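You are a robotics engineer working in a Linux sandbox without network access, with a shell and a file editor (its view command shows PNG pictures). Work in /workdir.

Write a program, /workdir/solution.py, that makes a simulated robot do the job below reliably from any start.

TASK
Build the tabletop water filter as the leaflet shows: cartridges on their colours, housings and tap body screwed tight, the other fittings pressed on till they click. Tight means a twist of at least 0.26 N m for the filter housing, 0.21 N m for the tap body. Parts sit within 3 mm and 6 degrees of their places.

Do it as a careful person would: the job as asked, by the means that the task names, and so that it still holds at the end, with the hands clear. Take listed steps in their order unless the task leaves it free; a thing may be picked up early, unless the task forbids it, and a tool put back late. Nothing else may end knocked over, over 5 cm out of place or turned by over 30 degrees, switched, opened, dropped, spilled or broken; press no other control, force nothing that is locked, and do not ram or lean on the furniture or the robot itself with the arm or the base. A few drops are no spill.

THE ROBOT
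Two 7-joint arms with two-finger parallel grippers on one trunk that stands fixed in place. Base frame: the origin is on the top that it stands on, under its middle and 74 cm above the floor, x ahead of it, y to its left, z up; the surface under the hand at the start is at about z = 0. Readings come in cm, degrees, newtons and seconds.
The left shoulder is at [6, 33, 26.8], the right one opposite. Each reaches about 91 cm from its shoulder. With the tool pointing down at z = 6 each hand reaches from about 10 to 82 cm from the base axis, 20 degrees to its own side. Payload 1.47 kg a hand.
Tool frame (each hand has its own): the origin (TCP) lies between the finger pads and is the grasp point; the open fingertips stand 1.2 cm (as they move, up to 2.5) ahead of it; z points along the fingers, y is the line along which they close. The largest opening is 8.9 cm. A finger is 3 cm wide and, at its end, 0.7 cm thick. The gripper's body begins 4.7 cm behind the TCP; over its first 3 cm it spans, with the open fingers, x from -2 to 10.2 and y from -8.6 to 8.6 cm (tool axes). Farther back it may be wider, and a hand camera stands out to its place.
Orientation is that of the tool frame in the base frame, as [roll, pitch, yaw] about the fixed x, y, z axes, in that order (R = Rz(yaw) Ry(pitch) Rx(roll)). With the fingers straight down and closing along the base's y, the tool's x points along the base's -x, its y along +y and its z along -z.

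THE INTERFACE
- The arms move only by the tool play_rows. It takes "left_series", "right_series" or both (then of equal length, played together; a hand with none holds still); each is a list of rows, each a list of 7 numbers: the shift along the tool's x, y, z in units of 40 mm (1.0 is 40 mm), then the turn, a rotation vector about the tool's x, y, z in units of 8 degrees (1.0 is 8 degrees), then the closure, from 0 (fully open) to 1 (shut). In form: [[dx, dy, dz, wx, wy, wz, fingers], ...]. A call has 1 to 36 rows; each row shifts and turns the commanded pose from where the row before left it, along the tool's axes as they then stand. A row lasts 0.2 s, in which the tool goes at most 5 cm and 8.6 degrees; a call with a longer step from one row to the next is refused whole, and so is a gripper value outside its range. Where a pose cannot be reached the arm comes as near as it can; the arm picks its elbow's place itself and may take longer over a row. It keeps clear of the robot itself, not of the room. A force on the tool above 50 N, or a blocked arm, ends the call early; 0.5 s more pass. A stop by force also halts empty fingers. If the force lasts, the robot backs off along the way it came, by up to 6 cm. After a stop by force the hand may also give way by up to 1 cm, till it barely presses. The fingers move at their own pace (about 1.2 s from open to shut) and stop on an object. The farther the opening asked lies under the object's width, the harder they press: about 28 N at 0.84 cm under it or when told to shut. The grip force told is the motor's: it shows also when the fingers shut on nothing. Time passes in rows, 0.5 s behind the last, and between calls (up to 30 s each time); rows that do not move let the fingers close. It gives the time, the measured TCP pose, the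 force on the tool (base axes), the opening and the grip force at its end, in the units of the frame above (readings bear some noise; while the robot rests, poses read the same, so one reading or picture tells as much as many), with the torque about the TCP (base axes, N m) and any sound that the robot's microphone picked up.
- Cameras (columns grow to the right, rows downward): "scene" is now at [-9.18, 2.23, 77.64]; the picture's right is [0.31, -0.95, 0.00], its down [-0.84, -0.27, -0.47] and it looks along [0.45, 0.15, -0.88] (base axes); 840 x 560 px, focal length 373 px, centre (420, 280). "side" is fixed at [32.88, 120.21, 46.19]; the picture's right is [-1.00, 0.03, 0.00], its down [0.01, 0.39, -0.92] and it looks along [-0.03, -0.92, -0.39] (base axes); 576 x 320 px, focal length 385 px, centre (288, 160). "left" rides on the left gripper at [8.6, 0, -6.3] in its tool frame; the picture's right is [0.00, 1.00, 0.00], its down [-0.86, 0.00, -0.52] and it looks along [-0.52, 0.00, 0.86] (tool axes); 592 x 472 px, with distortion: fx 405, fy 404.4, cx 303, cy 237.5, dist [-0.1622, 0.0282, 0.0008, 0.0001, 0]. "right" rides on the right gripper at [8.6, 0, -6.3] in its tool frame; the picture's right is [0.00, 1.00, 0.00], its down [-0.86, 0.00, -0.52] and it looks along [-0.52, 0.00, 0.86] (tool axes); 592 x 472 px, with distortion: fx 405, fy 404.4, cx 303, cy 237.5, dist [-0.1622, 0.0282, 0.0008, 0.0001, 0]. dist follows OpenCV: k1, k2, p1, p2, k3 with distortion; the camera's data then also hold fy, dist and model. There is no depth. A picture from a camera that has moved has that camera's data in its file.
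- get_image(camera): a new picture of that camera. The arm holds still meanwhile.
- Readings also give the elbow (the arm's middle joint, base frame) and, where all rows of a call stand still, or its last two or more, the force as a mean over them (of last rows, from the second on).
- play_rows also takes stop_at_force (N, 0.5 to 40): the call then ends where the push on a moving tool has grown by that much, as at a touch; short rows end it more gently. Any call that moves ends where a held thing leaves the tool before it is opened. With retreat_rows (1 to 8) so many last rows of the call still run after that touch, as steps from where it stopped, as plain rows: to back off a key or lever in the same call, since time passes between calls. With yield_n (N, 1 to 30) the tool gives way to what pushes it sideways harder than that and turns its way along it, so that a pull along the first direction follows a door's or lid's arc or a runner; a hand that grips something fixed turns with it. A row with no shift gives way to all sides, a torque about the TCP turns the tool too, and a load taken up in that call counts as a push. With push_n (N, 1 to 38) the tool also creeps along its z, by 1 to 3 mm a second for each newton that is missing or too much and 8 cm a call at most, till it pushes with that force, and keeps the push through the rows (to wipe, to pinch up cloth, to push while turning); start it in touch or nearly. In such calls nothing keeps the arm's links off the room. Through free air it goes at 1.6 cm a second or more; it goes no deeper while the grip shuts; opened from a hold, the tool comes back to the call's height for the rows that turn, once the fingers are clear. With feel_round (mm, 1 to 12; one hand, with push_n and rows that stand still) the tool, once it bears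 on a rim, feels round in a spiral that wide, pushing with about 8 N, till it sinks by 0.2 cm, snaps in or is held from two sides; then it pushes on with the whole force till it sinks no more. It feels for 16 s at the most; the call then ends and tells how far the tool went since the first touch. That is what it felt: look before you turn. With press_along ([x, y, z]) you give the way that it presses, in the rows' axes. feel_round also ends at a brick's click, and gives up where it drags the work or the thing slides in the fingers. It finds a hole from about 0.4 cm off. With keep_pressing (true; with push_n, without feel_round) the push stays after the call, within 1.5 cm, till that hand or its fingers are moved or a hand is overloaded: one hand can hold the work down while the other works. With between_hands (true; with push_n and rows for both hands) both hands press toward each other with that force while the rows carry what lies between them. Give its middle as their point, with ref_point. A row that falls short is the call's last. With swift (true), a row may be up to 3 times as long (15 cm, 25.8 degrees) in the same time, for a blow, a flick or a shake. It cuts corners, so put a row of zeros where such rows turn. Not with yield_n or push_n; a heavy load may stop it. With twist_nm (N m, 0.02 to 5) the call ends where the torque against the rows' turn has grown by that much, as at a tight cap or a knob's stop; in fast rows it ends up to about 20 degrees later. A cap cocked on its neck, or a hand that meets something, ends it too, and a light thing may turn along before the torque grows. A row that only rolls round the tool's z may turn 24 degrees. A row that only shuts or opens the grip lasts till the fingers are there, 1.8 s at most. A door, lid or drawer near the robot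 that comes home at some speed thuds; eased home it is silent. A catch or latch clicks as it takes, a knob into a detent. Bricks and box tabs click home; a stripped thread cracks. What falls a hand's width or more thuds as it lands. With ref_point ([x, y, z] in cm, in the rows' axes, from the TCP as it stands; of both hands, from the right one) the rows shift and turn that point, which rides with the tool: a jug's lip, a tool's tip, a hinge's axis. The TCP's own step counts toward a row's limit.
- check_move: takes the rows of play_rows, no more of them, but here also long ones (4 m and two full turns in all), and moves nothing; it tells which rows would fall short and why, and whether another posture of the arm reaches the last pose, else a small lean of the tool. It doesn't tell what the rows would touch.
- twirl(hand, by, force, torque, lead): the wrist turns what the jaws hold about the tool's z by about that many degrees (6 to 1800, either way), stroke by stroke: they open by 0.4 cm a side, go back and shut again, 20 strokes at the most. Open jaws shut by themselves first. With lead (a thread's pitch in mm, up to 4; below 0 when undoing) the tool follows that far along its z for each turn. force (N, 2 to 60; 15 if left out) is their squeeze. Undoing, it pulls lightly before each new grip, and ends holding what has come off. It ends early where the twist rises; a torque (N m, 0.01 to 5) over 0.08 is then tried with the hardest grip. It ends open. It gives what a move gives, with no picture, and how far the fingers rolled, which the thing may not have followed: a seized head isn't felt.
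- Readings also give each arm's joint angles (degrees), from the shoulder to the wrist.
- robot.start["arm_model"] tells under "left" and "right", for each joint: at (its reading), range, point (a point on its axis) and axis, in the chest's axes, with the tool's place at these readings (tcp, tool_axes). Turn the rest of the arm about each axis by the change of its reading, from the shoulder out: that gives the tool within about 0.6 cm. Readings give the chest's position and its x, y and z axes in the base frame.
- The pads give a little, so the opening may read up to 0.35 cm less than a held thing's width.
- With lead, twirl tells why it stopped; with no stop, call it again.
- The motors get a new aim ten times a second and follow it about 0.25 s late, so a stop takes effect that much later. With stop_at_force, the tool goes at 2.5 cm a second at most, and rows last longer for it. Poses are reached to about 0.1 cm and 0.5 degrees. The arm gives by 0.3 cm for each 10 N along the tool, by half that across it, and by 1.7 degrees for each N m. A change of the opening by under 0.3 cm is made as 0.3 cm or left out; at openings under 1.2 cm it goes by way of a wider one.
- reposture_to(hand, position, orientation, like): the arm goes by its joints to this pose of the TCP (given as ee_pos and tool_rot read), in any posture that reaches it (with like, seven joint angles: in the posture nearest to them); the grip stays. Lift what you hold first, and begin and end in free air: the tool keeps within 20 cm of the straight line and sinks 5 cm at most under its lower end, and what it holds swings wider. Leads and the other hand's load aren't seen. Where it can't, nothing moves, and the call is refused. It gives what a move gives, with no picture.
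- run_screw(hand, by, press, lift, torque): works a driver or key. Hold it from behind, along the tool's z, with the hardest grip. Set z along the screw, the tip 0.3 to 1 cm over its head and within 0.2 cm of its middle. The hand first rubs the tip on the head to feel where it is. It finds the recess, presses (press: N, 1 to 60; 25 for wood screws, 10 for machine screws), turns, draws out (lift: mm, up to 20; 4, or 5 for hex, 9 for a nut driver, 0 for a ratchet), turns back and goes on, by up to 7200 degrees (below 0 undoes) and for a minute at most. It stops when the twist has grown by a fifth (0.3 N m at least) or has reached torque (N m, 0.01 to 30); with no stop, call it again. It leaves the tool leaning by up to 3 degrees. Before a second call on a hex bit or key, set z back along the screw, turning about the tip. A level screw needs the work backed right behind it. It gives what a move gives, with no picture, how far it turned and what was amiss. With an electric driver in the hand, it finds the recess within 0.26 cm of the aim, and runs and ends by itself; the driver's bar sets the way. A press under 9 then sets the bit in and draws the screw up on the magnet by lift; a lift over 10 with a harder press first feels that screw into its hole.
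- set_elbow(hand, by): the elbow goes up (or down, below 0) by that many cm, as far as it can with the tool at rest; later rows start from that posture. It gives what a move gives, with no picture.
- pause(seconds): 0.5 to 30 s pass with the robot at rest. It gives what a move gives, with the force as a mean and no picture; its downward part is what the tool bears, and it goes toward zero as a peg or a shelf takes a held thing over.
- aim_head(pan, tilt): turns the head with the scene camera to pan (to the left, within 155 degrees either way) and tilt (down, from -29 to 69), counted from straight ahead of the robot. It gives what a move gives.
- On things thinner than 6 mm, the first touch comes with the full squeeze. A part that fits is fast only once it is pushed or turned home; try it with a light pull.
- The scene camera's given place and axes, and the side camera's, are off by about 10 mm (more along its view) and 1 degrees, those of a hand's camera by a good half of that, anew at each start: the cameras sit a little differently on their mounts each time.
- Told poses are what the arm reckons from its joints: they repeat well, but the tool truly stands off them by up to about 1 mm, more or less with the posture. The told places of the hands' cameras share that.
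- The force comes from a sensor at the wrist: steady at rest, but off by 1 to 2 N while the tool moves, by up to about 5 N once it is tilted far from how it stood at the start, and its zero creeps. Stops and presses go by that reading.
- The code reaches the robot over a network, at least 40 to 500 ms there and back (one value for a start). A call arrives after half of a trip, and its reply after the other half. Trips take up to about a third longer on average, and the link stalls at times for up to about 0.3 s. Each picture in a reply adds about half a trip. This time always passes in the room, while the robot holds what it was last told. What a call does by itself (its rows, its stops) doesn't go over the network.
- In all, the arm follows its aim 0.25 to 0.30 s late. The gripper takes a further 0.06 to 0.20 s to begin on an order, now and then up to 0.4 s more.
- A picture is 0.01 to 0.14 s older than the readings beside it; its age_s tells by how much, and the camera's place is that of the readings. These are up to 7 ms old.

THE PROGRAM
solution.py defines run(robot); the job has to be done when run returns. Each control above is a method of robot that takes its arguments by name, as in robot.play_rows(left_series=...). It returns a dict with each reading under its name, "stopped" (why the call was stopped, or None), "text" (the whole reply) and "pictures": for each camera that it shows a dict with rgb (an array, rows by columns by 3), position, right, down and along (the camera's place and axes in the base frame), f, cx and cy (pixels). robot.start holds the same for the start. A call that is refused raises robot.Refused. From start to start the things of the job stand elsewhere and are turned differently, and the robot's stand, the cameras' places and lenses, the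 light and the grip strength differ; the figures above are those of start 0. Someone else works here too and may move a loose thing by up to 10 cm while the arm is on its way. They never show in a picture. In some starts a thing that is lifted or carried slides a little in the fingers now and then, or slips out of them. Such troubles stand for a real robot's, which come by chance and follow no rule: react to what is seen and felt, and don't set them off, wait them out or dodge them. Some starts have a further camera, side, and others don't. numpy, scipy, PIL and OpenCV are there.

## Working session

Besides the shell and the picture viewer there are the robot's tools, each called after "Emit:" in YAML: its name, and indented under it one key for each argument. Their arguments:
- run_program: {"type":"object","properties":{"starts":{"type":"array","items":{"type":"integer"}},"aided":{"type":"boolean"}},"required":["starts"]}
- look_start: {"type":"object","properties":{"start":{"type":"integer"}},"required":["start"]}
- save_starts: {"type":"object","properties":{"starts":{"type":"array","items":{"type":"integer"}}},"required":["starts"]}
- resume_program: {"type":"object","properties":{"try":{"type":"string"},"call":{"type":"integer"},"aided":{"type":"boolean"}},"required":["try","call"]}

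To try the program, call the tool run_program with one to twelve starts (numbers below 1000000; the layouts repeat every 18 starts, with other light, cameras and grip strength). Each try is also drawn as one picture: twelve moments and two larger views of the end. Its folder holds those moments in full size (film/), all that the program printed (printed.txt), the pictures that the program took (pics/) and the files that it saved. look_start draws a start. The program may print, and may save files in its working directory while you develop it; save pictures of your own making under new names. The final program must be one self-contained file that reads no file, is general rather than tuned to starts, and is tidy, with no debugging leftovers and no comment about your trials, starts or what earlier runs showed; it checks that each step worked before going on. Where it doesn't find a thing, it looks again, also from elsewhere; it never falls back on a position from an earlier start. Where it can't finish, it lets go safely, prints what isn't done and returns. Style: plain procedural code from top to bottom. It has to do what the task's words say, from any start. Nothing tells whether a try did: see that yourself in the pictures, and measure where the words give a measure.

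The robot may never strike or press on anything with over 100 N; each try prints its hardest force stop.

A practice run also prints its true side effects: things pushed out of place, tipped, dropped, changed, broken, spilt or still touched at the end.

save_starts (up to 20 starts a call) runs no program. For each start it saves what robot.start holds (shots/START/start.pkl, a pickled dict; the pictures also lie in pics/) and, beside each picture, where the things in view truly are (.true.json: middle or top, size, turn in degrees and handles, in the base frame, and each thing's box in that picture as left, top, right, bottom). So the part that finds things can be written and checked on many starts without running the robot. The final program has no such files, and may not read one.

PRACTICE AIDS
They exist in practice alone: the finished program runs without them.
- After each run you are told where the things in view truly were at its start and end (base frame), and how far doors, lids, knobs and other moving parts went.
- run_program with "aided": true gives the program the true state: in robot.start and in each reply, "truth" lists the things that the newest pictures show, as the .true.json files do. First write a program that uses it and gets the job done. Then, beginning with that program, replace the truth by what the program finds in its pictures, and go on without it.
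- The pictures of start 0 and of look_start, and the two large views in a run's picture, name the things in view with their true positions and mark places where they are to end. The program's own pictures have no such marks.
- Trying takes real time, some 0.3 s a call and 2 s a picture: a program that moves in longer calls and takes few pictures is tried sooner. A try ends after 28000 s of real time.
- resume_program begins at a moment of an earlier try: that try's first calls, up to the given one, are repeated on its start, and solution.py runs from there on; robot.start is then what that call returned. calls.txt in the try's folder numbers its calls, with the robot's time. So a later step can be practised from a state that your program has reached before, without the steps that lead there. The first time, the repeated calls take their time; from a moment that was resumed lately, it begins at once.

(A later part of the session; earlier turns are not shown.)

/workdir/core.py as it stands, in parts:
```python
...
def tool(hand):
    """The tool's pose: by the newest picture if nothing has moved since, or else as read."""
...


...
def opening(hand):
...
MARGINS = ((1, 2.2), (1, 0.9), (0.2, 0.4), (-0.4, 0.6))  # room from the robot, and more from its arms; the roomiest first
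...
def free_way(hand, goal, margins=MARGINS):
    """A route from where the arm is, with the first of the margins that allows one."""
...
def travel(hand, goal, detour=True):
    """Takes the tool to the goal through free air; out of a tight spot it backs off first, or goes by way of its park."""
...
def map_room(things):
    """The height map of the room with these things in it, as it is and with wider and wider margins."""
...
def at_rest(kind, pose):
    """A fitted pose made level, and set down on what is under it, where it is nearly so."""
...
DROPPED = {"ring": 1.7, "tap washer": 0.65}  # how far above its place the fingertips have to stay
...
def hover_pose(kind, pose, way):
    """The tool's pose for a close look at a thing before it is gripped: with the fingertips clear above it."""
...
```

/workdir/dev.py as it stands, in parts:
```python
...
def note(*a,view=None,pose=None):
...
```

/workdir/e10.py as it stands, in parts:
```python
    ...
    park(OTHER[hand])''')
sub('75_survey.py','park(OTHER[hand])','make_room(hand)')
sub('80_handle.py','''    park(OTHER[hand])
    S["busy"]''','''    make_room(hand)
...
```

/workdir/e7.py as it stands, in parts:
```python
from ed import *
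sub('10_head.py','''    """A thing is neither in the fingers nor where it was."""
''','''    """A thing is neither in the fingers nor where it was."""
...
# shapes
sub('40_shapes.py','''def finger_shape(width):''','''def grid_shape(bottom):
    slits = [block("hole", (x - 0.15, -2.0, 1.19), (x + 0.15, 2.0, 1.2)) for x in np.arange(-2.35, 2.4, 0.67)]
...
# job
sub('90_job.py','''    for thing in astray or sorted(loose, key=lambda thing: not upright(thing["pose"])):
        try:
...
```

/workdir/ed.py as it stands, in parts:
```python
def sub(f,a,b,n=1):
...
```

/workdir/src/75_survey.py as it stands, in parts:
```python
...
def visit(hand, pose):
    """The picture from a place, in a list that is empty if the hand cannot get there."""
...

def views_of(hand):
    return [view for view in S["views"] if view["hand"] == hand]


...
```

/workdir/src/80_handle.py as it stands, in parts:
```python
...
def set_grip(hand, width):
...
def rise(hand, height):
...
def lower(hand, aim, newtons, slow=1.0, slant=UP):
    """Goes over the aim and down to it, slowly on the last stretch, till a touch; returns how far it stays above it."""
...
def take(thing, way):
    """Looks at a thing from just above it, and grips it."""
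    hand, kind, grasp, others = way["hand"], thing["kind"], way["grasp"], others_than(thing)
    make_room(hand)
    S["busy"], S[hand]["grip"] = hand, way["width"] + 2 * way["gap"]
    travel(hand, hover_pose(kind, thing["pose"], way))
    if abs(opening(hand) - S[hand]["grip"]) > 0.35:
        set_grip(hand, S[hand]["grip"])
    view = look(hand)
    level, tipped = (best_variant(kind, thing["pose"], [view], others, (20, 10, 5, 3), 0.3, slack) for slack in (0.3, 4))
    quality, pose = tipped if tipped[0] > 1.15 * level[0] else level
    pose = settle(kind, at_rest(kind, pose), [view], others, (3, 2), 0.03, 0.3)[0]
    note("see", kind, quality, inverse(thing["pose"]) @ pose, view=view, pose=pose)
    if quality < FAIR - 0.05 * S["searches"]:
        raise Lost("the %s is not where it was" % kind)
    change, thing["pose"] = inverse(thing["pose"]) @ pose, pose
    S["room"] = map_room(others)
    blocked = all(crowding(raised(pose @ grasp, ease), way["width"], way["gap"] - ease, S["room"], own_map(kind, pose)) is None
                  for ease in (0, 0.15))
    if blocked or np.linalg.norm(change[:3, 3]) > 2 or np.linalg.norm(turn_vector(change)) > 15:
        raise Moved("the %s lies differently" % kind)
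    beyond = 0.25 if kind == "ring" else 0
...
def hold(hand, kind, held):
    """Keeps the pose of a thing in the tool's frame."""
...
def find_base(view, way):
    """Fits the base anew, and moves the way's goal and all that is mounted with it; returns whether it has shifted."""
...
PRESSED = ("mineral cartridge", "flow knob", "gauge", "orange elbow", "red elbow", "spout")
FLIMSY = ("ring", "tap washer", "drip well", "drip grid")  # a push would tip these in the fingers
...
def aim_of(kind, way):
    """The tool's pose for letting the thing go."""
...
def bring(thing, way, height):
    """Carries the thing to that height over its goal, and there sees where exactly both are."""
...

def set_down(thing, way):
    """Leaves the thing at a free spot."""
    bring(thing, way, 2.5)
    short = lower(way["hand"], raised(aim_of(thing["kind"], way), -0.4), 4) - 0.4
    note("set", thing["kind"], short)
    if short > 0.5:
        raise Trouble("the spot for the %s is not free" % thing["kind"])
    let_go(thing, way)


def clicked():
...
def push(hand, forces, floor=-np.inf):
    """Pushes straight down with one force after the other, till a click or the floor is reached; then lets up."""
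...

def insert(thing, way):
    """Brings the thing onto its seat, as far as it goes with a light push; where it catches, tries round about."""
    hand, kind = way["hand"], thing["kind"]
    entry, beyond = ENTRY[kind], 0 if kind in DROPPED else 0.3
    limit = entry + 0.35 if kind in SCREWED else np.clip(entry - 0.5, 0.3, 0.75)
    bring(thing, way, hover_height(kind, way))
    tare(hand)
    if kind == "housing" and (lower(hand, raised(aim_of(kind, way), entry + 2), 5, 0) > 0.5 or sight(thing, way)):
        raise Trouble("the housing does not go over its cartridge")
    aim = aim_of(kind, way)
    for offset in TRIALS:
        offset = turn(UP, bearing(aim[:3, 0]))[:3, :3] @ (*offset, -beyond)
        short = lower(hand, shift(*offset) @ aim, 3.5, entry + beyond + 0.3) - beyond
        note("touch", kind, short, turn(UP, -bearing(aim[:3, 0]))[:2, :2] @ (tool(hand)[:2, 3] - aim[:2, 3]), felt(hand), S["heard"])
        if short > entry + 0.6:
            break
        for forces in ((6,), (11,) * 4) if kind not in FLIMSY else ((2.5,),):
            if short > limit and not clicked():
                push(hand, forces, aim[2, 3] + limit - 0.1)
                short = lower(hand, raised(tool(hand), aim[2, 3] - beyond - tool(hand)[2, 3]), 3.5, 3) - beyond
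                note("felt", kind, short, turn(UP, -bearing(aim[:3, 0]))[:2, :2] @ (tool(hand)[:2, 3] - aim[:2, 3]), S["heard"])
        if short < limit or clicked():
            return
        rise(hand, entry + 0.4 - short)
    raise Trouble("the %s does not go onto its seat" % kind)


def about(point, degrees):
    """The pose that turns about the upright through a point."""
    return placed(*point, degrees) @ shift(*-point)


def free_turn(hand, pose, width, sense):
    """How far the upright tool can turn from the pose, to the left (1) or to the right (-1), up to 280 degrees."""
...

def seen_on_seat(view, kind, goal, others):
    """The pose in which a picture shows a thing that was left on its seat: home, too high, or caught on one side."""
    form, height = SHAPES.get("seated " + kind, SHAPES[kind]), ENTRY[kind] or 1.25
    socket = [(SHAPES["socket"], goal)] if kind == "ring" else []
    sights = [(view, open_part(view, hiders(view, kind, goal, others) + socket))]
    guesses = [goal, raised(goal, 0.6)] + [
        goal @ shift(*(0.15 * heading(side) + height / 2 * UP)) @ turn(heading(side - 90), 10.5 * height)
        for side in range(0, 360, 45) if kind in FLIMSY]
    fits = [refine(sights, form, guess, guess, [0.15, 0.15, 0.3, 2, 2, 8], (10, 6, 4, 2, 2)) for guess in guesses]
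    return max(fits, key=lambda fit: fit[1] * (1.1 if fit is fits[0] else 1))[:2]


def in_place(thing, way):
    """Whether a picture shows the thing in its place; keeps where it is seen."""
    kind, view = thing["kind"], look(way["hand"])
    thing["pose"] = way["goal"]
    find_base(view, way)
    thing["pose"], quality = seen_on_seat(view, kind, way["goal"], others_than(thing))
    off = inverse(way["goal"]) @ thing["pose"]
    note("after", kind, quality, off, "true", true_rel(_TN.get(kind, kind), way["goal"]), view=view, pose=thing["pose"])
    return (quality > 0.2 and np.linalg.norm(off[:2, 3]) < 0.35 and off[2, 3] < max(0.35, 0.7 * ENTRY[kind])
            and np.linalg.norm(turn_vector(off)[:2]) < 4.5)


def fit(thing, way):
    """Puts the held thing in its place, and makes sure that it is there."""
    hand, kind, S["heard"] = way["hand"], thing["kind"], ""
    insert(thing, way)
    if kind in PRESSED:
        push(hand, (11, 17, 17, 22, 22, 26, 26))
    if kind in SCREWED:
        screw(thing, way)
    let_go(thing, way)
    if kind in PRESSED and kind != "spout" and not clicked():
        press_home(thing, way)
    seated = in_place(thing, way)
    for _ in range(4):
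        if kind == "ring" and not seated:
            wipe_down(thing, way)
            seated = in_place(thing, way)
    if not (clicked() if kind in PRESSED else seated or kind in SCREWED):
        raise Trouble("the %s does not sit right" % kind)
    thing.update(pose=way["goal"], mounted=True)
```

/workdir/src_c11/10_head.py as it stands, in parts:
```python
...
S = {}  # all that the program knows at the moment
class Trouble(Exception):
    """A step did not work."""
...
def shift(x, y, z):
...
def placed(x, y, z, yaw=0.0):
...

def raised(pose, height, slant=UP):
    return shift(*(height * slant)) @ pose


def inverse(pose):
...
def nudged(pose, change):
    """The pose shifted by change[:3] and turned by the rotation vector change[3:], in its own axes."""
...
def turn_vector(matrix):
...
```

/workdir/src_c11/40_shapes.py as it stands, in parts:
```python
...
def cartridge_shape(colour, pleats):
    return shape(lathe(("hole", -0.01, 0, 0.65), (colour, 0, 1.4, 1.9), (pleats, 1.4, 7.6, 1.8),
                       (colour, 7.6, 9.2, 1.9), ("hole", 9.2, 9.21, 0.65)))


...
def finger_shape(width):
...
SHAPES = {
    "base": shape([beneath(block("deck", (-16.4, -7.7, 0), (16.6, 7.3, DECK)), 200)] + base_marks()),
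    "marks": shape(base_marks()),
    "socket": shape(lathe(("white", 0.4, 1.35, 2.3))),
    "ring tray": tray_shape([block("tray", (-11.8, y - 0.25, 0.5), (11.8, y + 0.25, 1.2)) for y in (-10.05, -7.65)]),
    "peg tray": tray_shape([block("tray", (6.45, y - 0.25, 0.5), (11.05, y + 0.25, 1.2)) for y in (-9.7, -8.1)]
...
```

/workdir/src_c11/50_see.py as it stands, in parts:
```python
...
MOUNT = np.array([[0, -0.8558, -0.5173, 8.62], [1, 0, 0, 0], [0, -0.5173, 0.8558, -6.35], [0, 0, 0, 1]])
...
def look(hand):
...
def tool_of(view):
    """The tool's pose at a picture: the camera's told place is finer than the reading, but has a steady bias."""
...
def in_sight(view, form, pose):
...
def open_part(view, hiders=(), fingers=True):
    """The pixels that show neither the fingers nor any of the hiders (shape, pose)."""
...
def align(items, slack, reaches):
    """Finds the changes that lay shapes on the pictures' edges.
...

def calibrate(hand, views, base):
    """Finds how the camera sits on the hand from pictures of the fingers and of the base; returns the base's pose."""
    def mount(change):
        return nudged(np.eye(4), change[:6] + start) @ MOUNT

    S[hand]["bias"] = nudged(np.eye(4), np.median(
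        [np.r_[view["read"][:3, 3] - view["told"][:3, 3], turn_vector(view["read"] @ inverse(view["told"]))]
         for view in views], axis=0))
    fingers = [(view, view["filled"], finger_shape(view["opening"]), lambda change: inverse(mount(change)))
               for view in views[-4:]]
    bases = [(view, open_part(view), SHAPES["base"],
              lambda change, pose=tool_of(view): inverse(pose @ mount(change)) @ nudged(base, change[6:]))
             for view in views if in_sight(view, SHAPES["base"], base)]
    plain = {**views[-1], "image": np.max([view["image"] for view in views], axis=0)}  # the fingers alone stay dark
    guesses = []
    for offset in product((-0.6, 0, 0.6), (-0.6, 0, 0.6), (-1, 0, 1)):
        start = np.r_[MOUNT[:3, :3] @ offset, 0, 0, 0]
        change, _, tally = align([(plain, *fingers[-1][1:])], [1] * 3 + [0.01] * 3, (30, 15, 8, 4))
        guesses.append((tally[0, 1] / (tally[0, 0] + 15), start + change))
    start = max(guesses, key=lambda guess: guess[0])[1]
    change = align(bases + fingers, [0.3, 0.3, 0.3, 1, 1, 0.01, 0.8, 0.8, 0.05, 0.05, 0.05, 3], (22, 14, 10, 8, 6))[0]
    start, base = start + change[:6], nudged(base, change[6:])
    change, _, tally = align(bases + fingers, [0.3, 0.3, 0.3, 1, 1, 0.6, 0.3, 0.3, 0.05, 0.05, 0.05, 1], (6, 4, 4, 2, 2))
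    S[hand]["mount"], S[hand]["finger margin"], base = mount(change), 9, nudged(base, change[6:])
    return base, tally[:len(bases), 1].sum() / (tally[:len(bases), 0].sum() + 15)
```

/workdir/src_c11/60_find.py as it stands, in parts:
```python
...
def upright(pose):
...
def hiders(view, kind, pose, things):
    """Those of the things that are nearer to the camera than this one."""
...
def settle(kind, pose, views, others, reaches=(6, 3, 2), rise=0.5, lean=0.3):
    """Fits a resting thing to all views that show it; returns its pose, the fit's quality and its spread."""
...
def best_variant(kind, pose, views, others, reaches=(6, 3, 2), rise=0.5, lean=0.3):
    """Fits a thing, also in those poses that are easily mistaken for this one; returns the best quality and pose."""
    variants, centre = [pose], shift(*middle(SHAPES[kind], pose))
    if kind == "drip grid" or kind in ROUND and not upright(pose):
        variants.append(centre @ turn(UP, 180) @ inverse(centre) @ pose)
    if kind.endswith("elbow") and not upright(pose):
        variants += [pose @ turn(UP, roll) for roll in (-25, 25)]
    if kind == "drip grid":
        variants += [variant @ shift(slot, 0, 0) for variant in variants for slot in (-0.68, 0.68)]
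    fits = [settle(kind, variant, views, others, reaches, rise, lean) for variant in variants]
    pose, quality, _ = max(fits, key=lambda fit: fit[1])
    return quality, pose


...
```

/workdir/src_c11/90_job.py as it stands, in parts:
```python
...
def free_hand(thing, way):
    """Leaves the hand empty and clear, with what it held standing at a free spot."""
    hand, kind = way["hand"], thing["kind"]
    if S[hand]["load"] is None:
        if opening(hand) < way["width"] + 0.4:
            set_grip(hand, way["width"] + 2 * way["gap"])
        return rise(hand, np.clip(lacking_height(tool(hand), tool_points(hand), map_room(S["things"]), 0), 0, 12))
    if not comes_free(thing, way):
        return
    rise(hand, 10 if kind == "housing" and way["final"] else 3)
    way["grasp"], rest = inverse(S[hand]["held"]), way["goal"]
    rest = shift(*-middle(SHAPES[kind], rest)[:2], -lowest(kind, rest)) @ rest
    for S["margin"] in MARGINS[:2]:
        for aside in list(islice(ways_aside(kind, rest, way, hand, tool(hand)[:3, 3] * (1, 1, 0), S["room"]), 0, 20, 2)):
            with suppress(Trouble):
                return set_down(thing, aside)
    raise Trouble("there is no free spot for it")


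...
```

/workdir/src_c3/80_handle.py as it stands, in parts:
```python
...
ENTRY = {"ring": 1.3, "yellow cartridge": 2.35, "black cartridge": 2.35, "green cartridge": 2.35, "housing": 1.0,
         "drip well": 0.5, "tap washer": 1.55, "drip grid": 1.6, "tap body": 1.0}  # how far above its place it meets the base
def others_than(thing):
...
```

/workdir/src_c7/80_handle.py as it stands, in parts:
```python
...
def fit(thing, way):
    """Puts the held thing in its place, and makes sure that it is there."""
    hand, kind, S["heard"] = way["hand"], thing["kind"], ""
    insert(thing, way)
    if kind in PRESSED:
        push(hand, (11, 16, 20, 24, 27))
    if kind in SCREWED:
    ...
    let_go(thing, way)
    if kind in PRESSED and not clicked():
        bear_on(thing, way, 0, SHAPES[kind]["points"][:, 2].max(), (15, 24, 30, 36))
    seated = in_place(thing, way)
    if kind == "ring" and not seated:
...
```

View /workdir/v/a.jpg

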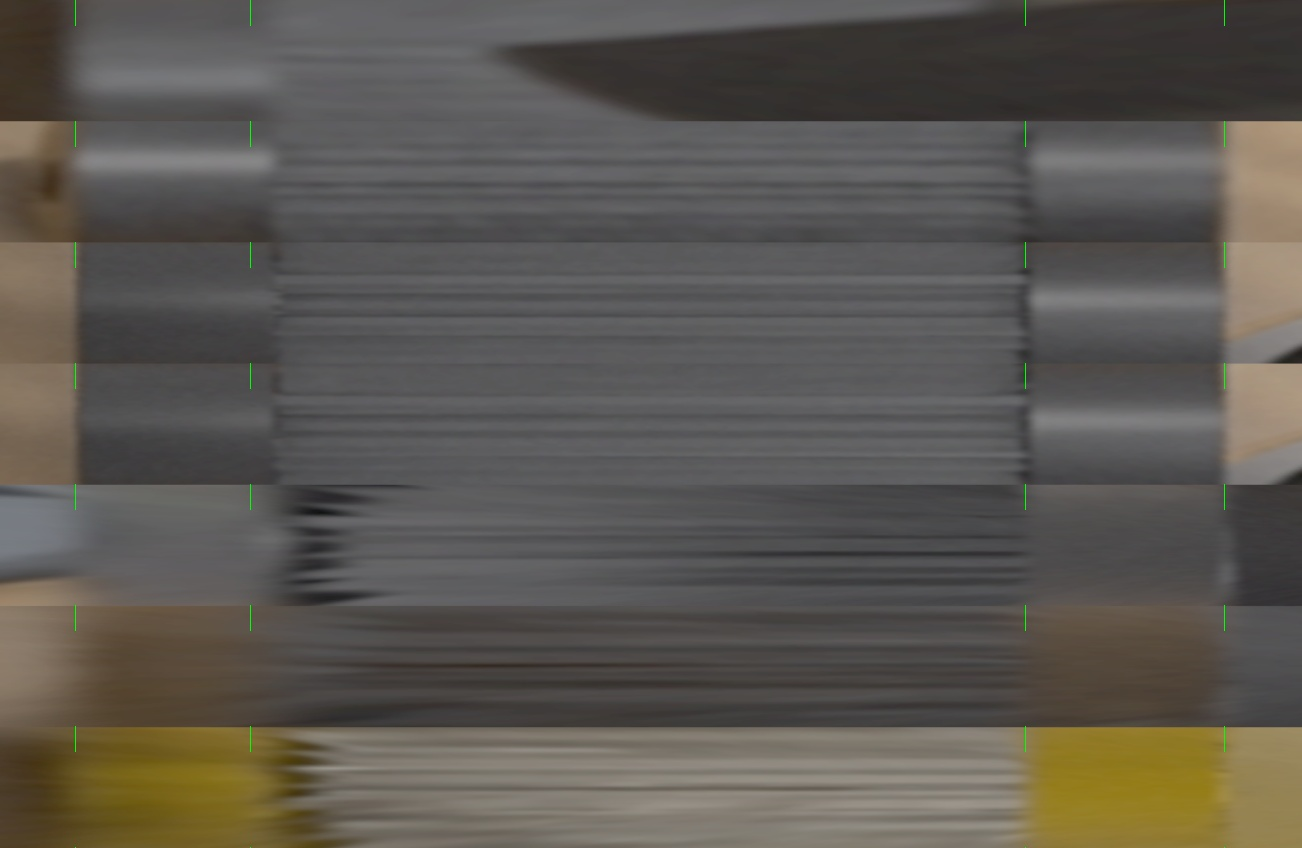

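```bash
cd /workdir; cat > e11.py <<'E'
from ed import *
sub('40_shapes.py','(colour, 0, 1.4, 1.9), (pleats, 1.4, 7.6, 1.8)','(colour, 0, 1.6, 1.9), (pleats, 1.6, 7.6, 1.8)')
sub('60_find.py','''    pose, quality, _ = max(fits, key=lambda fit: fit[1])
    return quality, pose''','''    pose, quality, _ = max(fits, key=lambda fit: fit[1] * (1.03 if fit is fits[0] else 1))
    return quality, pose''')
s=open('src/50_see.py').read(); s=s[:s.index('def calibrate(')]+'''def mount_by_fingers(views):
    """A first guess of the camera's mount, from where the fingers show; they alone are dark in all pictures."""
    plain = {**views[-1], "image": np.max([view["image"] for view in views], axis=0)}
    form, guesses, across = finger_shape(plain["opening"]), [], np.linspace(-1.2, 1.2, 5)
    for offset in product(across, across, (-1.5, 0, 1.5)):
        def seen(change, start=MOUNT @ shift(*offset)):
            return inverse(nudged(np.eye(4), change) @ start)

        change, _, tally = align([(plain, plain["filled"], form, seen)], [1] * 3 + [0.01] * 3, (30, 15, 8, 4))
        guesses.append((tally[0, 1] / (tally[0, 0] + 15), inverse(seen(change))))
    return max(guesses, key=lambda guess: guess[0])[1]


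def fit_mount(views, mount, base, slack, reaches):
    """Fits the camera's mount and the base together; returns both, and the quality of the base's fit."""
    def changed(change):
        return nudged(np.eye(4), change[:6]) @ mount

    bases = [(view, open_part(view), SHAPES["base"],
              lambda change, pose=tool_of(view): inverse(pose @ changed(change)) @ nudged(base, change[6:]))
             for view in views if in_sight(view, SHAPES["base"], base)]
    fingers = [(view, view["filled"], finger_shape(view["opening"]), lambda change: inverse(changed(change)))
               for view in views[-4:]]
    change, _, tally = align(bases + fingers, slack, reaches)
    return changed(change), nudged(base, change[6:]), tally[:len(bases), 1].sum() / (tally[:len(bases), 0].sum() + 15)


def calibrate(hand, views, base):
    """Finds how the camera sits on the hand from pictures of the fingers and of the base; returns the base's pose."""
    S[hand]["bias"] = nudged(np.eye(4), np.median(
        [np.r_[view["read"][:3, 3] - view["told"][:3, 3], turn_vector(view["read"] @ inverse(view["told"]))]
         for view in views], axis=0))
    guess, fits = mount_by_fingers(views), []
    for offset in sorted(product((0, -1.2, 1.2, -2.4, 2.4), repeat=2), key=np.linalg.norm):
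        *rough, _ = fit_mount(views, guess, shift(*offset, 0) @ base,
                              [0.3, 0.3, 0.3, 1, 1, 0.01, 0.8, 0.8, 0.05, 0.05, 0.05, 3], (22, 14, 10, 8, 6))
        fits.append(fit_mount(views, *rough, [0.3, 0.3, 0.3, 1, 1, 0.6, 0.3, 0.3, 0.05, 0.05, 0.05, 1], (6, 4, 4, 2, 2)))
        if fits[-1][2] > 0.57:
            break
    S[hand]["mount"], base, quality = max(fits, key=lambda fit: fit[2])
    S[hand]["finger margin"] = 9
    return base, quality
'''
open('src/50_see.py','w').write(s)
sub('75_survey.py','''def views_of(hand):''','''def look_aside(hand, point):
    """A picture of a point with the tool swung round it, in a list that is empty if there is no room for that."""
    poses = (about(point, angle) @ tool(hand) for angle in (75, -75, 45, -45))
    pose = next((pose for pose in poses if free_way(hand, pose, MARGINS[:2])), None)
    return [] if pose is None else visit(hand, pose)


def views_of(hand):''')
sub('80_handle.py','''def about(point, degrees):
    """The pose that turns about the upright through a point."""
    return placed(*point, degrees) @ shift(*-point)


''','')
sub('10_head.py','''def raised(pose''','''def about(point, degrees):
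    """The pose that turns about the upright through a point."""
    return placed(*point, degrees) @ shift(*-point)


def raised(pose''')
sub('80_handle.py','''    travel(hand, hover_pose(kind, thing["pose"], way))
    if abs(opening(hand) - S[hand]["grip"]) > 0.35:
        set_grip(hand, S[hand]["grip"])
    view = look(hand)
    level, tipped = (best_variant(kind, thing["pose"], [view], others, (20, 10, 5, 3), 0.3, slack) for slack in (0.3, 4))
    quality, pose = tipped if tipped[0] > 1.15 * level[0] else level
    pose = settle(kind, at_rest(kind, pose), [view], others, (3, 2), 0.03, 0.3)[0]
    note("see", kind, quality, inverse(thing["pose"]) @ pose, view=view, pose=pose)
''','''    hover, views = hover_pose(kind, thing["pose"], way), []
    travel(hand, hover)
    if kind == "spout" and upright(thing["pose"]):  # from the grip its arch is seen edge-on
        views = look_aside(hand, hover[:3, 3])
        travel(hand, hover)
    if abs(opening(hand) - S[hand]["grip"]) > 0.35:
        set_grip(hand, S[hand]["grip"])
    views.append(look(hand))
    level, tipped = (best_variant(kind, thing["pose"], views, others, (20, 10, 5, 3), 0.3, slack) for slack in (0.3, 4))
    quality, pose = tipped if tipped[0] > 1.15 * level[0] else level
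    pose = settle(kind, at_rest(kind, pose), views, others, (3, 2), 0.03, 0.3)[0]
    note("see", kind, quality, inverse(thing["pose"]) @ pose, len(views), view=views[0], pose=pose)
''')
sub('80_handle.py','''def set_down(thing, way):
    """Leaves the thing at a free spot."""
    bring(thing, way, 2.5)
    short = lower(way["hand"], raised(aim_of(thing["kind"], way), -0.4), 4) - 0.4
    note("set", thing["kind"], short)
    if short > 0.5:
        raise Trouble("the spot for the %s is not free" % thing["kind"])
''','''def set_down(thing, way, leeway=0.5):
    """Leaves the thing at a free spot. If it touches early, the spot is not free or it has slid down in the fingers."""
    hand, kind = way["hand"], thing["kind"]
    bring(thing, way, 2.5)
    short = lower(hand, raised(aim_of(kind, way), -0.7), 4, 1.3) - 0.7
    note("set", kind, short)
    if short > leeway:
        raise Trouble("the spot for the %s is not free" % kind)
    hold(hand, kind, inverse(tool(hand)) @ raised(tool(hand), -short) @ S[hand]["held"])
''')
sub('90_job.py','return set_down(thing, aside)','return set_down(thing, aside, 2.3)')
sub('80_handle.py','''def insert(thing, way):
    """Brings the thing onto its seat, as far as it goes with a light push; where it catches, tries round about."""''','''def gives_way(hand):
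    """Pushes harder and harder; returns whether the held fitting clicks, or at least sinks."""
    height = tool(hand)[2, 3]
    push(hand, (11, 17, 17, 22, 22, 26, 26, 30), height - 2)
    return clicked() or tool(hand)[2, 3] < height - 0.3


def insert(thing, way):
    """Brings the thing onto its seat, and pushes a fitting on; where it catches, tries round about."""''')
sub('80_handle.py','''    entry, beyond = ENTRY[kind], 0 if kind in DROPPED else 0.3
''','''    entry, beyond = ENTRY[kind], 0 if kind in DROPPED else 0.7 if kind in PRESSED else 0.3
''')
sub('80_handle.py','''        if short < limit or clicked():
            return
        rise(hand, entry + 0.4 - short)''','''        if kind not in PRESSED and short < limit:
            return
        if kind in PRESSED and (clicked() or short < 0.95 and gives_way(hand) or short < 0.3 and kind != "spout"):
            return
        rise(hand, entry + 0.4 - short)''')
sub('80_handle.py','''    if kind in PRESSED:
        push(hand, (11, 17, 17, 22, 22, 26, 26))
''','''    if kind in PRESSED and not clicked():
        gives_way(hand)
''')
sub('80_handle.py','''def seen_on_seat(view, kind, goal, others):
    """The pose in which a picture shows a thing''','''def seen_on_seat(views, kind, goal, others):
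    """The pose in which pictures show a thing''')
sub('80_handle.py','''    sights = [(view, open_part(view, hiders(view, kind, goal, others) + socket))]
''','''    sights = [(view, open_part(view, hiders(view, kind, goal, others) + socket)) for view in views]
''')
sub('80_handle.py','''    """Whether a picture shows the thing in its place; keeps where it is seen."""
    kind, view = thing["kind"], look(way["hand"])
    thing["pose"] = way["goal"]
    find_base(view, way)
    thing["pose"], quality = seen_on_seat(view, kind, way["goal"], others_than(thing))
''','''    """Whether pictures show the thing in its place; keeps where it is seen."""
    kind, views = thing["kind"], [look(way["hand"])]
    thing["pose"] = way["goal"]
    find_base(views[0], way)
    if kind in FLIMSY:  # from one side alone, a tilt may pass for a shift
        S["room"] = map_room(S["things"])
        views += look_aside(way["hand"], way["goal"][:3, 3])
    thing["pose"], quality = seen_on_seat(views, kind, way["goal"], others_than(thing))
''')
sub('80_handle.py','view=view, pose=thing["pose"])','view=views[-1], pose=thing["pose"])')
E
python3 e11.py; python3 build.py; grep -n "release_pose\|DROPPED" src/80_handle.py | head -20; sed -i 's/^RS=.*/RS=[(11,26),(14,42),(16,35),(16,33),(16,67),(14,44),(16,29),(15,37),(14,31),(11,24)]/' t63.py; (timeout 560 python3 t63.py 0 0.6 6 > w/a0.txt 2>&1 & timeout 560 python3 t63.py 1 0.6 6 > w/a1.txt 2>&1; wait); cat w/a0.txt w/a1.txt
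```

```text
63:    if short > (0.15 if kind in DROPPED else 0.4):
131:    return release_pose(kind, way["goal"], way) @ way["grasp"]
221:    entry, beyond = ENTRY[kind], 0 if kind in DROPPED else 0.7 if kind in PRESSED else 0.3
11 26  | 0.61 0.72 (1.3 -0.0) | 0.62 0.75 (1.4 -0.0) | 0.63 0.73 (1.6 -0.0) | 0.63 0.75 (1.8 -0.0) | 0.63 0.74 (1.8 -0.0) | 0.63 0.74 (1.7 -0.0)
16 35  | 0.77 0.74 (1.0 -0.0) | 0.76 0.73 (1.3 -0.0) | 0.74 0.73 (1.3 -0.0) | 0.74 0.72 (2.8 -0.0) | 0.73 0.73 (1.7 -0.0) | 0.74 0.73 (1.8 -0.0)
16 67  | 0.73 0.60 (1.6 -0.0) | 0.73 0.60 (0.8 -0.0) | 0.73 0.60 (1.8 -0.0) | 0.72 0.61 (1.0 -0.0) | 0.72 0.60 (1.7 -0.0) | 0.72 0.61 (1.6 -0.0)
16 29  | 0.66 0.72 (1.0 0.0) | 0.65 0.70 (1.9 0.0) | 0.65 0.71 (1.5 0.0) | 0.66 0.71 (1.3 0.0) | 0.65 0.70 (1.3 0.0) | 0.68 0.74 (1.5 0.0)
14 31  | 0.66 0.66 (1.6 -0.0) | 0.66 0.66 (0.9 -0.0) | 0.66 0.65 (1.6 -0.0) | 0.66 0.66 (2.2 -0.0) | 0.66 0.66 (1.0 -0.0) | 0.66 0.66 (1.1 -0.0)
14 42  | 0.70 0.76 (1.8 -0.0) | 0.74 0.77 (1.4 -0.0) | 0.29 0.76 (1.3 -0.0) | 0.73 0.77 (1.5 -0.0) | 0.71 0.76 (1.0 -0.0) | 0.72 0.75 (1.8 -0.0)
16 33  | 0.64 0.73 (1.9 0.0) | 0.64 0.73 (1.5 0.0) | 0.64 0.73 (1.3 0.0) | 0.64 0.75 (1.5 0.0) | 0.64 0.73 (2.1 0.0) | 0.62 0.71 (2.2 0.0)
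14 44  | 0.62 0.72 (1.5 -0.0) | 0.62 0.72 (1.2 -0.0) | 0.64 0.75 (1.2 -0.0) | 0.65 0.73 (1.3 -0.0) | 0.61 0.71 (1.8 -0.0) | 0.63 0.73 (1.1 -0.0)
15 37  | 0.71 0.72 (1.9 -0.0) | 0.70 0.70 (1.5 -0.0) | 0.70 0.71 (1.0 -0.0) | 0.70 0.71 (1.5 -0.0) | 0.70 0.70 (1.6 -0.0) | 0.71 0.71 (1.7 0.0)
11 24  | 0.71 0.69 (1.1 0.0) | 0.71 0.71 (0.8 0.0) | 0.67 0.68 (1.4 0.0) | 0.70 0.70 (0.8 0.0) | 0.71 0.71 (1.6 0.0) | 0.72 0.69 (1.6 0.0)
```

```bash
cd /workdir; wc -l src/*.py; cat build.py; cat x/full.py; cat src/10_head.py src/20_arm.py
```

```text
   106 src/10_head.py
   155 src/20_arm.py
   293 src/30_move.py
   148 src/40_shapes.py
   270 src/50_see.py
   187 src/60_find.py
   126 src/65_room.py
   289 src/70_plan.py
   115 src/75_survey.py
   399 src/80_handle.py
   121 src/90_job.py
  2209 total
import sys,glob
src=''.join(open(f).read().rstrip('\n')+'\n\n' for f in sorted(glob.glob('/workdir/src/*.py'))).rstrip('\n')+'\n'
open('/workdir/core.py','w').write(src)
if len(sys.argv)>1: src+=open('/workdir/dev.py').read()+'\n'+open(sys.argv[1]).read()
if len(sys.argv)>1 or '--final' in sys.argv or True: open('/workdir/solution.py','w').write(src)
def _start(robot):
    robot=_Rec(robot); S.clear(); S.update(robot=robot,reading=robot.start,views=[],fine={},heard='',searches=0,busy=None,things=[],bumps=0)
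    return robot
def _steps(which):
    for k in which:
        kind,loc=STEPS[k]; S['step']=k; S['cap']=min(S['reading']['t']+330,LIMIT); save_state()
        try: mount(kind,loc)
        except Exception as e:
            note('ERROR',kind,repr(e),_tb.format_exc()[-400:] if not isinstance(e,Trouble) else '',said()); print('ERR',kind,repr(e)[:60])
            if any(S[h]['load'] is not None for h in HANDS) or S['bumps'] or S['reading']['t']>LIMIT: return
    S['cap']=1e9; withdraw()
def run(robot):
    t0=_tm.time(); robot=_start(robot); learn_arms(robot.start)
    survey(); note('things',[t['kind'][:5] for t in S['things']])
    S['things']+=[{'kind':STEPS[k][0],'pose':S['base']['pose']@STEPS[k][1],'mounted':True} for k in GHOST.get(_ST,[])]
    _steps(WHICH.get(_ST,range(len(STEPS))))
    print(round(S['reading']['t']),round(_tm.time()-t0),round(_tm.process_time()))
LIMIT=1700
GHOST={}
WHICH={}
"""Builds the tabletop water filter as its leaflet shows.

Lengths are in cm and angles in degrees. Poses are 4 x 4 matrices in the robot's base frame.
"""
import time
from contextlib import suppress
from functools import lru_cache
from itertools import islice, pairwise, product

import cv2
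import numpy as np
from scipy.spatial.transform import Rotation

HANDS = ("left", "right")
SIDE = {"left": 1, "right": -1}
OTHER = {"left": "right", "right": "left"}
FULL_OPEN = 8.89
UP = np.array([0.0, 0.0, 1.0])

S = {}  # all that the program knows at the moment


class Trouble(Exception):
    """A step did not work."""


class Moved(Exception):
    """A thing was seen to lie otherwise than was thought."""


class Lost(Exception):
    """A thing is neither in the fingers nor where it was."""


class Halt(Exception):
    """To go on might do harm."""


# ---------------------------------------------------------------- poses

def turn(axis, degrees):
    """The pose that turns about an axis through the origin."""
    x, y, z = np.asarray(axis, float) / np.linalg.norm(axis)
    k = np.array([[0, -z, y], [z, 0, -x], [-y, x, 0]])
    pose = np.eye(4)
    pose[:3, :3] += np.sin(np.radians(degrees)) * k + (1 - np.cos(np.radians(degrees))) * k @ k
    return pose


def shift(x, y, z):
    pose = np.eye(4)
    pose[:3, 3] = x, y, z
    return pose


def placed(x, y, z, yaw=0.0):
    return shift(x, y, z) @ turn(UP, yaw)


def about(point, degrees):
    """The pose that turns about the upright through a point."""
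    return placed(*point, degrees) @ shift(*-point)


def raised(pose, height, slant=UP):
    return shift(*(height * slant)) @ pose


def inverse(pose):
    back = np.eye(4)
    back[:3, :3] = pose[:3, :3].T
    back[:3, 3] = -pose[:3, :3].T @ pose[:3, 3]
    return back


def carry(pose, points):
    return points @ pose[:3, :3].T + pose[:3, 3]


def nudged(pose, change):
    """The pose shifted by change[:3] and turned by the rotation vector change[3:], in its own axes."""
    step = shift(*change[:3])
    step[:3, :3] = cv2.Rodrigues(np.radians(np.asarray(change[3:], float)))[0]
    return pose @ step


def turn_vector(matrix):
    return np.degrees(cv2.Rodrigues(np.ascontiguousarray(matrix[:3, :3]))[0].ravel())


def wrap(degrees):
    return (degrees + 180) % 360 - 180


def bearing(vector):
    return np.degrees(np.arctan2(vector[1], vector[0]))


def heading(degrees):
    return np.array([np.cos(np.radians(degrees)), np.sin(np.radians(degrees)), 0.0])


def pointing_down(point, yaw, tilt=0.0):
    """A tool pose with the camera's side toward yaw; tilt lifts that side."""
    return placed(*point, yaw) @ turn((0, 1, 0), -tilt) @ np.diag([1.0, -1.0, -1.0, 1.0])


# ---------------------------------------------------------------- the robot's shape

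def read_pose(hand):
    pose = shift(*S["reading"][hand + "_ee_pos"])
    pose[:3, :3] = Rotation.from_euler("xyz", S["reading"][hand + "_tool_rot"], degrees=True).as_matrix()
    return pose


def tool(hand):
    """The tool's pose: by the newest picture if nothing has moved since, or else as read."""
    return S["fine"][hand] if hand in S["fine"] else read_pose(hand)


def joints(hand):
    return np.array(S["reading"][hand + "_joint angles"], float)


def opening(hand):
    return S["reading"][hand + "_opening"]


def felt(hand):
    """The force and the torque on the tool, beyond what was read when it was last tared."""
    return np.r_[S["reading"][hand + "_contact_force"], S["reading"][hand + "_torque"]] - S[hand]["zero"]


def tare(hand):
    S[hand]["zero"] = S[hand]["zero"] + felt(hand)


def fingertip(width):
    """How far the fingertips stand ahead of the TCP at this opening."""
    return np.sqrt(5.5 ** 2 - (width / 2 - 0.9) ** 2) - 3.0


def learn_arms(start):
    for hand in HANDS:
        model = start["arm_model"][hand]
        chest = np.array(start["chest position"], float)
        axes = np.array(model["axis"], float)
        axes /= np.linalg.norm(axes, axis=1)[:, None]
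        rest = shift(*(model["tcp"] + chest))
        rest[:3, :3] = Rotation.from_matrix(np.array(model["tool_axes"]).T).as_matrix()
        cross = np.array([[[0, -z, y], [z, 0, -x], [-y, x, 0]] for x, y, z in axes])
        S[hand] = {"at": np.array(model["at"]), "range": np.array(model["range"]), "rest": rest,
                   "points": np.array(model["point"]) + chest, "axes": axes, "cross": cross,
                   "grip": FULL_OPEN, "load": None, "zero": np.zeros(6), "mount": MOUNT, "bias": np.eye(4),
                   "finger margin": 90, "white": np.ones(3, np.float32)}
    S["margin"] = MARGINS[0]
    choose_park(PARKS[0])


def forward(hand, angles):
    """The tool's pose and each joint's point and axis at these joint angles."""
    arm = S[hand]
    change = np.radians(angles - arm["at"])[:, None, None]
    turns = np.eye(3) + np.sin(change) * arm["cross"] + (1 - np.cos(change)) * (arm["cross"] @ arm["cross"])
    steps = np.zeros((7, 4, 4))
    steps[:, :3, :3], steps[:, 3, 3] = turns, 1
    steps[:, :3, 3] = arm["points"] - np.einsum("nij,nj->ni", turns, arm["points"])
    for k in range(1, 7):
        steps[k] = steps[k - 1] @ steps[k]
    points = np.einsum("nij,nj->ni", steps[:, :3, :3], arm["points"]) + steps[:, :3, 3]
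    return steps[6] @ arm["rest"], points, np.einsum("nij,nj->ni", steps[:, :3, :3], arm["axes"])


def solve(hand, angles, goal, rounds=6):
    """The joint angles nearest to the given ones that reach the goal, or None."""
    for _ in range(rounds):
        pose, points, axes = forward(hand, angles)
        miss = np.r_[(goal[:3, 3] - pose[:3, 3]) / 30, np.radians(turn_vector(goal @ inverse(pose)))]
        size = np.linalg.norm(miss)
        if size < 0.004:
            return angles
        arms = (pose[:3, 3] - points) / 30
        sweep = axes[:, [1, 2, 0]] * arms[:, [2, 0, 1]] - axes[:, [2, 0, 1]] * arms[:, [1, 2, 0]]
        jacobian = np.hstack([sweep, axes])
        step = jacobian @ np.linalg.solve(jacobian.T @ jacobian + 5e-4 * np.eye(6), miss)
        angles = angles + np.degrees(step * min(1, 0.5 / np.abs(step).max()))
    return None


def joint_margin(hand, angles):
    low, high = S[hand]["range"].T
    return min((angles - low).min(), (high - angles).min())


def arm_balls(hand, angles):
    """Balls (x, y, z, radius) that hold the arm: 5 for the column, 4 for the shoulder, 7 to the elbow, 9 to the flange."""
    pose, points, axes = forward(hand, angles)
    shoulder, elbow, wrist = points[1], points[3], points[4]
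    upper = (points[2] - shoulder) / np.linalg.norm(points[2] - shoulder)
    fore = axes[4] * np.sign(axes[4] @ (wrist - elbow))
    bulge = -SIDE[hand] * axes[1]
    balls = [(shoulder - UP * 20.8, 7.5), (shoulder - (1.5, 0, 20.3), 7.3), (shoulder - UP * 14.5, 6.7),
             (shoulder - UP * 9.5, 6.7), (shoulder - UP * 4.5, 6.9), (shoulder, 5.8),
             (shoulder + 7 * bulge, 6.0), (shoulder + 8 * bulge + 7 * upper, 5.5),
             (shoulder + 6 * bulge + 13 * upper, 5.5)]
    balls += [(shoulder + k * upper, 5.5) for k in (12, 18, 24)]
    balls += [(elbow + k * axes[3], 5.5) for k in (-5, 0, 5)] + [(wrist - 30 * fore, 5.5)]
    balls += [(wrist - k * fore, 5.0) for k in (24, 18, 12, 6, 0)]
    balls += [((wrist + pose[:3, 3] - 24.7 * pose[:3, 2]) / 2, 5.0)]
    balls += [(pose[:3, 3] - k * pose[:3, 2], 4.4) for k in (25, 20, 15)]
    return pose, np.array([[*centre, radius] for centre, radius in balls])


MARGINS = ((1, 2.2), (1, 0.9), (0.2, 0.4), (-0.4, 0.6))  # room from the robot, and more from its arms; the roomiest first
MAST = np.array([[0, 0, 2, 6.8], [0, 0, 6, 6.5], [0, 0, 10, 6.0], [5, 0, 10.5, 3.5]]
                + [[-0.15 * k, 0, 11 + k, 3.5] for k in range(5, 66, 5)], float)


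@lru_cache(maxsize=200)
def gripper_points(width):
    """Points on the gripper's skin in the tool frame: those of the fingers, and those of the rest."""
    tip, half = fingertip(width), width / 2
    fingers = [(x, side * (half + out), tip - back)
               for back, thick in ((0, 0.7), (0.8, 1.45), (1.7, 1.45), (2.6, 1.45), (3.5, 1.45), (4.4, 1.45))
               for x in (-1.5, -0.75, 0, 0.75, 1.5) for out in (0, thick) for side in (-1, 1)]
    swing = np.radians(54.15) - np.arcsin((half - 0.9) / 5.5)
    heel, knee = np.array([half + 1.45, tip - 4.4]), np.array([3.5 + 5.3 * np.cos(swing), 5.3 * np.sin(swing) - 8.95])
    rest = [(x, side * y, z) for part in np.linspace(1 / 6, 1, 6) for y, z in [heel + part * (knee - heel)]
            for x in np.array([-1, 0, 1]) * (1.5 if part < 0.7 else 0.9) for side in (-1, 1)]
    rest += [(x, y, -5.0) for x in (-1.8, 0, 1.8) for y in np.linspace(-5.2, 5.2, 7)]
    for z, wide, long in ((-7.7, 2.4, 5.4), (-9.5, 3.3, 5.2), (-12, 3.9, 4.6)):
        rest += [(wide * np.cos(a), long * np.sin(a), z) for a in np.radians(np.arange(0, 360, 22.5))]
    rest += [(x, y, z) for x, z in ((6.9, -5.9), (9.0, -4.65), (10.3, -6.7), (8.2, -8.0), (-5.5, -10.5), (-5.5, -14.5))
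             for y in (-1.4, 0, 1.4)]
    rest += [(x, 0, z) for x, z in ((6.5, -9.5), (5.0, -11.0))]
    return np.array(fingers, float), np.array(rest, float)


def hand_points(width, load=None):
    return np.vstack(gripper_points(width) + (() if load is None else (load,)))


def standing_balls(hand, angles):
    """Balls round an arm that stands still, with its gripper."""
    pose, balls = arm_balls(hand, angles)
    spots = np.array([(0, 0, -9, 5), (0, 5, -5, 4), (0, -5, -5, 4), (0, 4, 0, 2.5), (0, -4, 0, 2.5), (9, 0, -7, 3)], float)
    moving = np.vstack([balls[5:], np.c_[carry(pose, spots[:, :3]), spots[:, 3]]])
    return np.vstack([balls[:5], moving + (0, 0, 0, S["margin"][1])])


def self_gap(hand, angles, points, others):
    """The least distance of the arm and the given tool points from the rest of the robot, and the arm's balls."""
    pose, balls = arm_balls(hand, angles)
    skin = carry(pose, points)
    fixed = np.vstack([others, balls[:5], balls[5:12] + (0, 0, 0, 0.7 * S["margin"][1])])
    gap = (np.linalg.norm(skin[:, None] - fixed[:, :3], axis=2) - fixed[:, 3]).min()
    for moving, still in ((balls[9:], others), (balls[19:], balls[:9])):
        apart = np.linalg.norm(moving[:, None, :3] - still[:, :3], axis=2) - moving[:, 3:] - still[:, 3]
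        gap = min(gap, apart.min())
    return gap, balls
```

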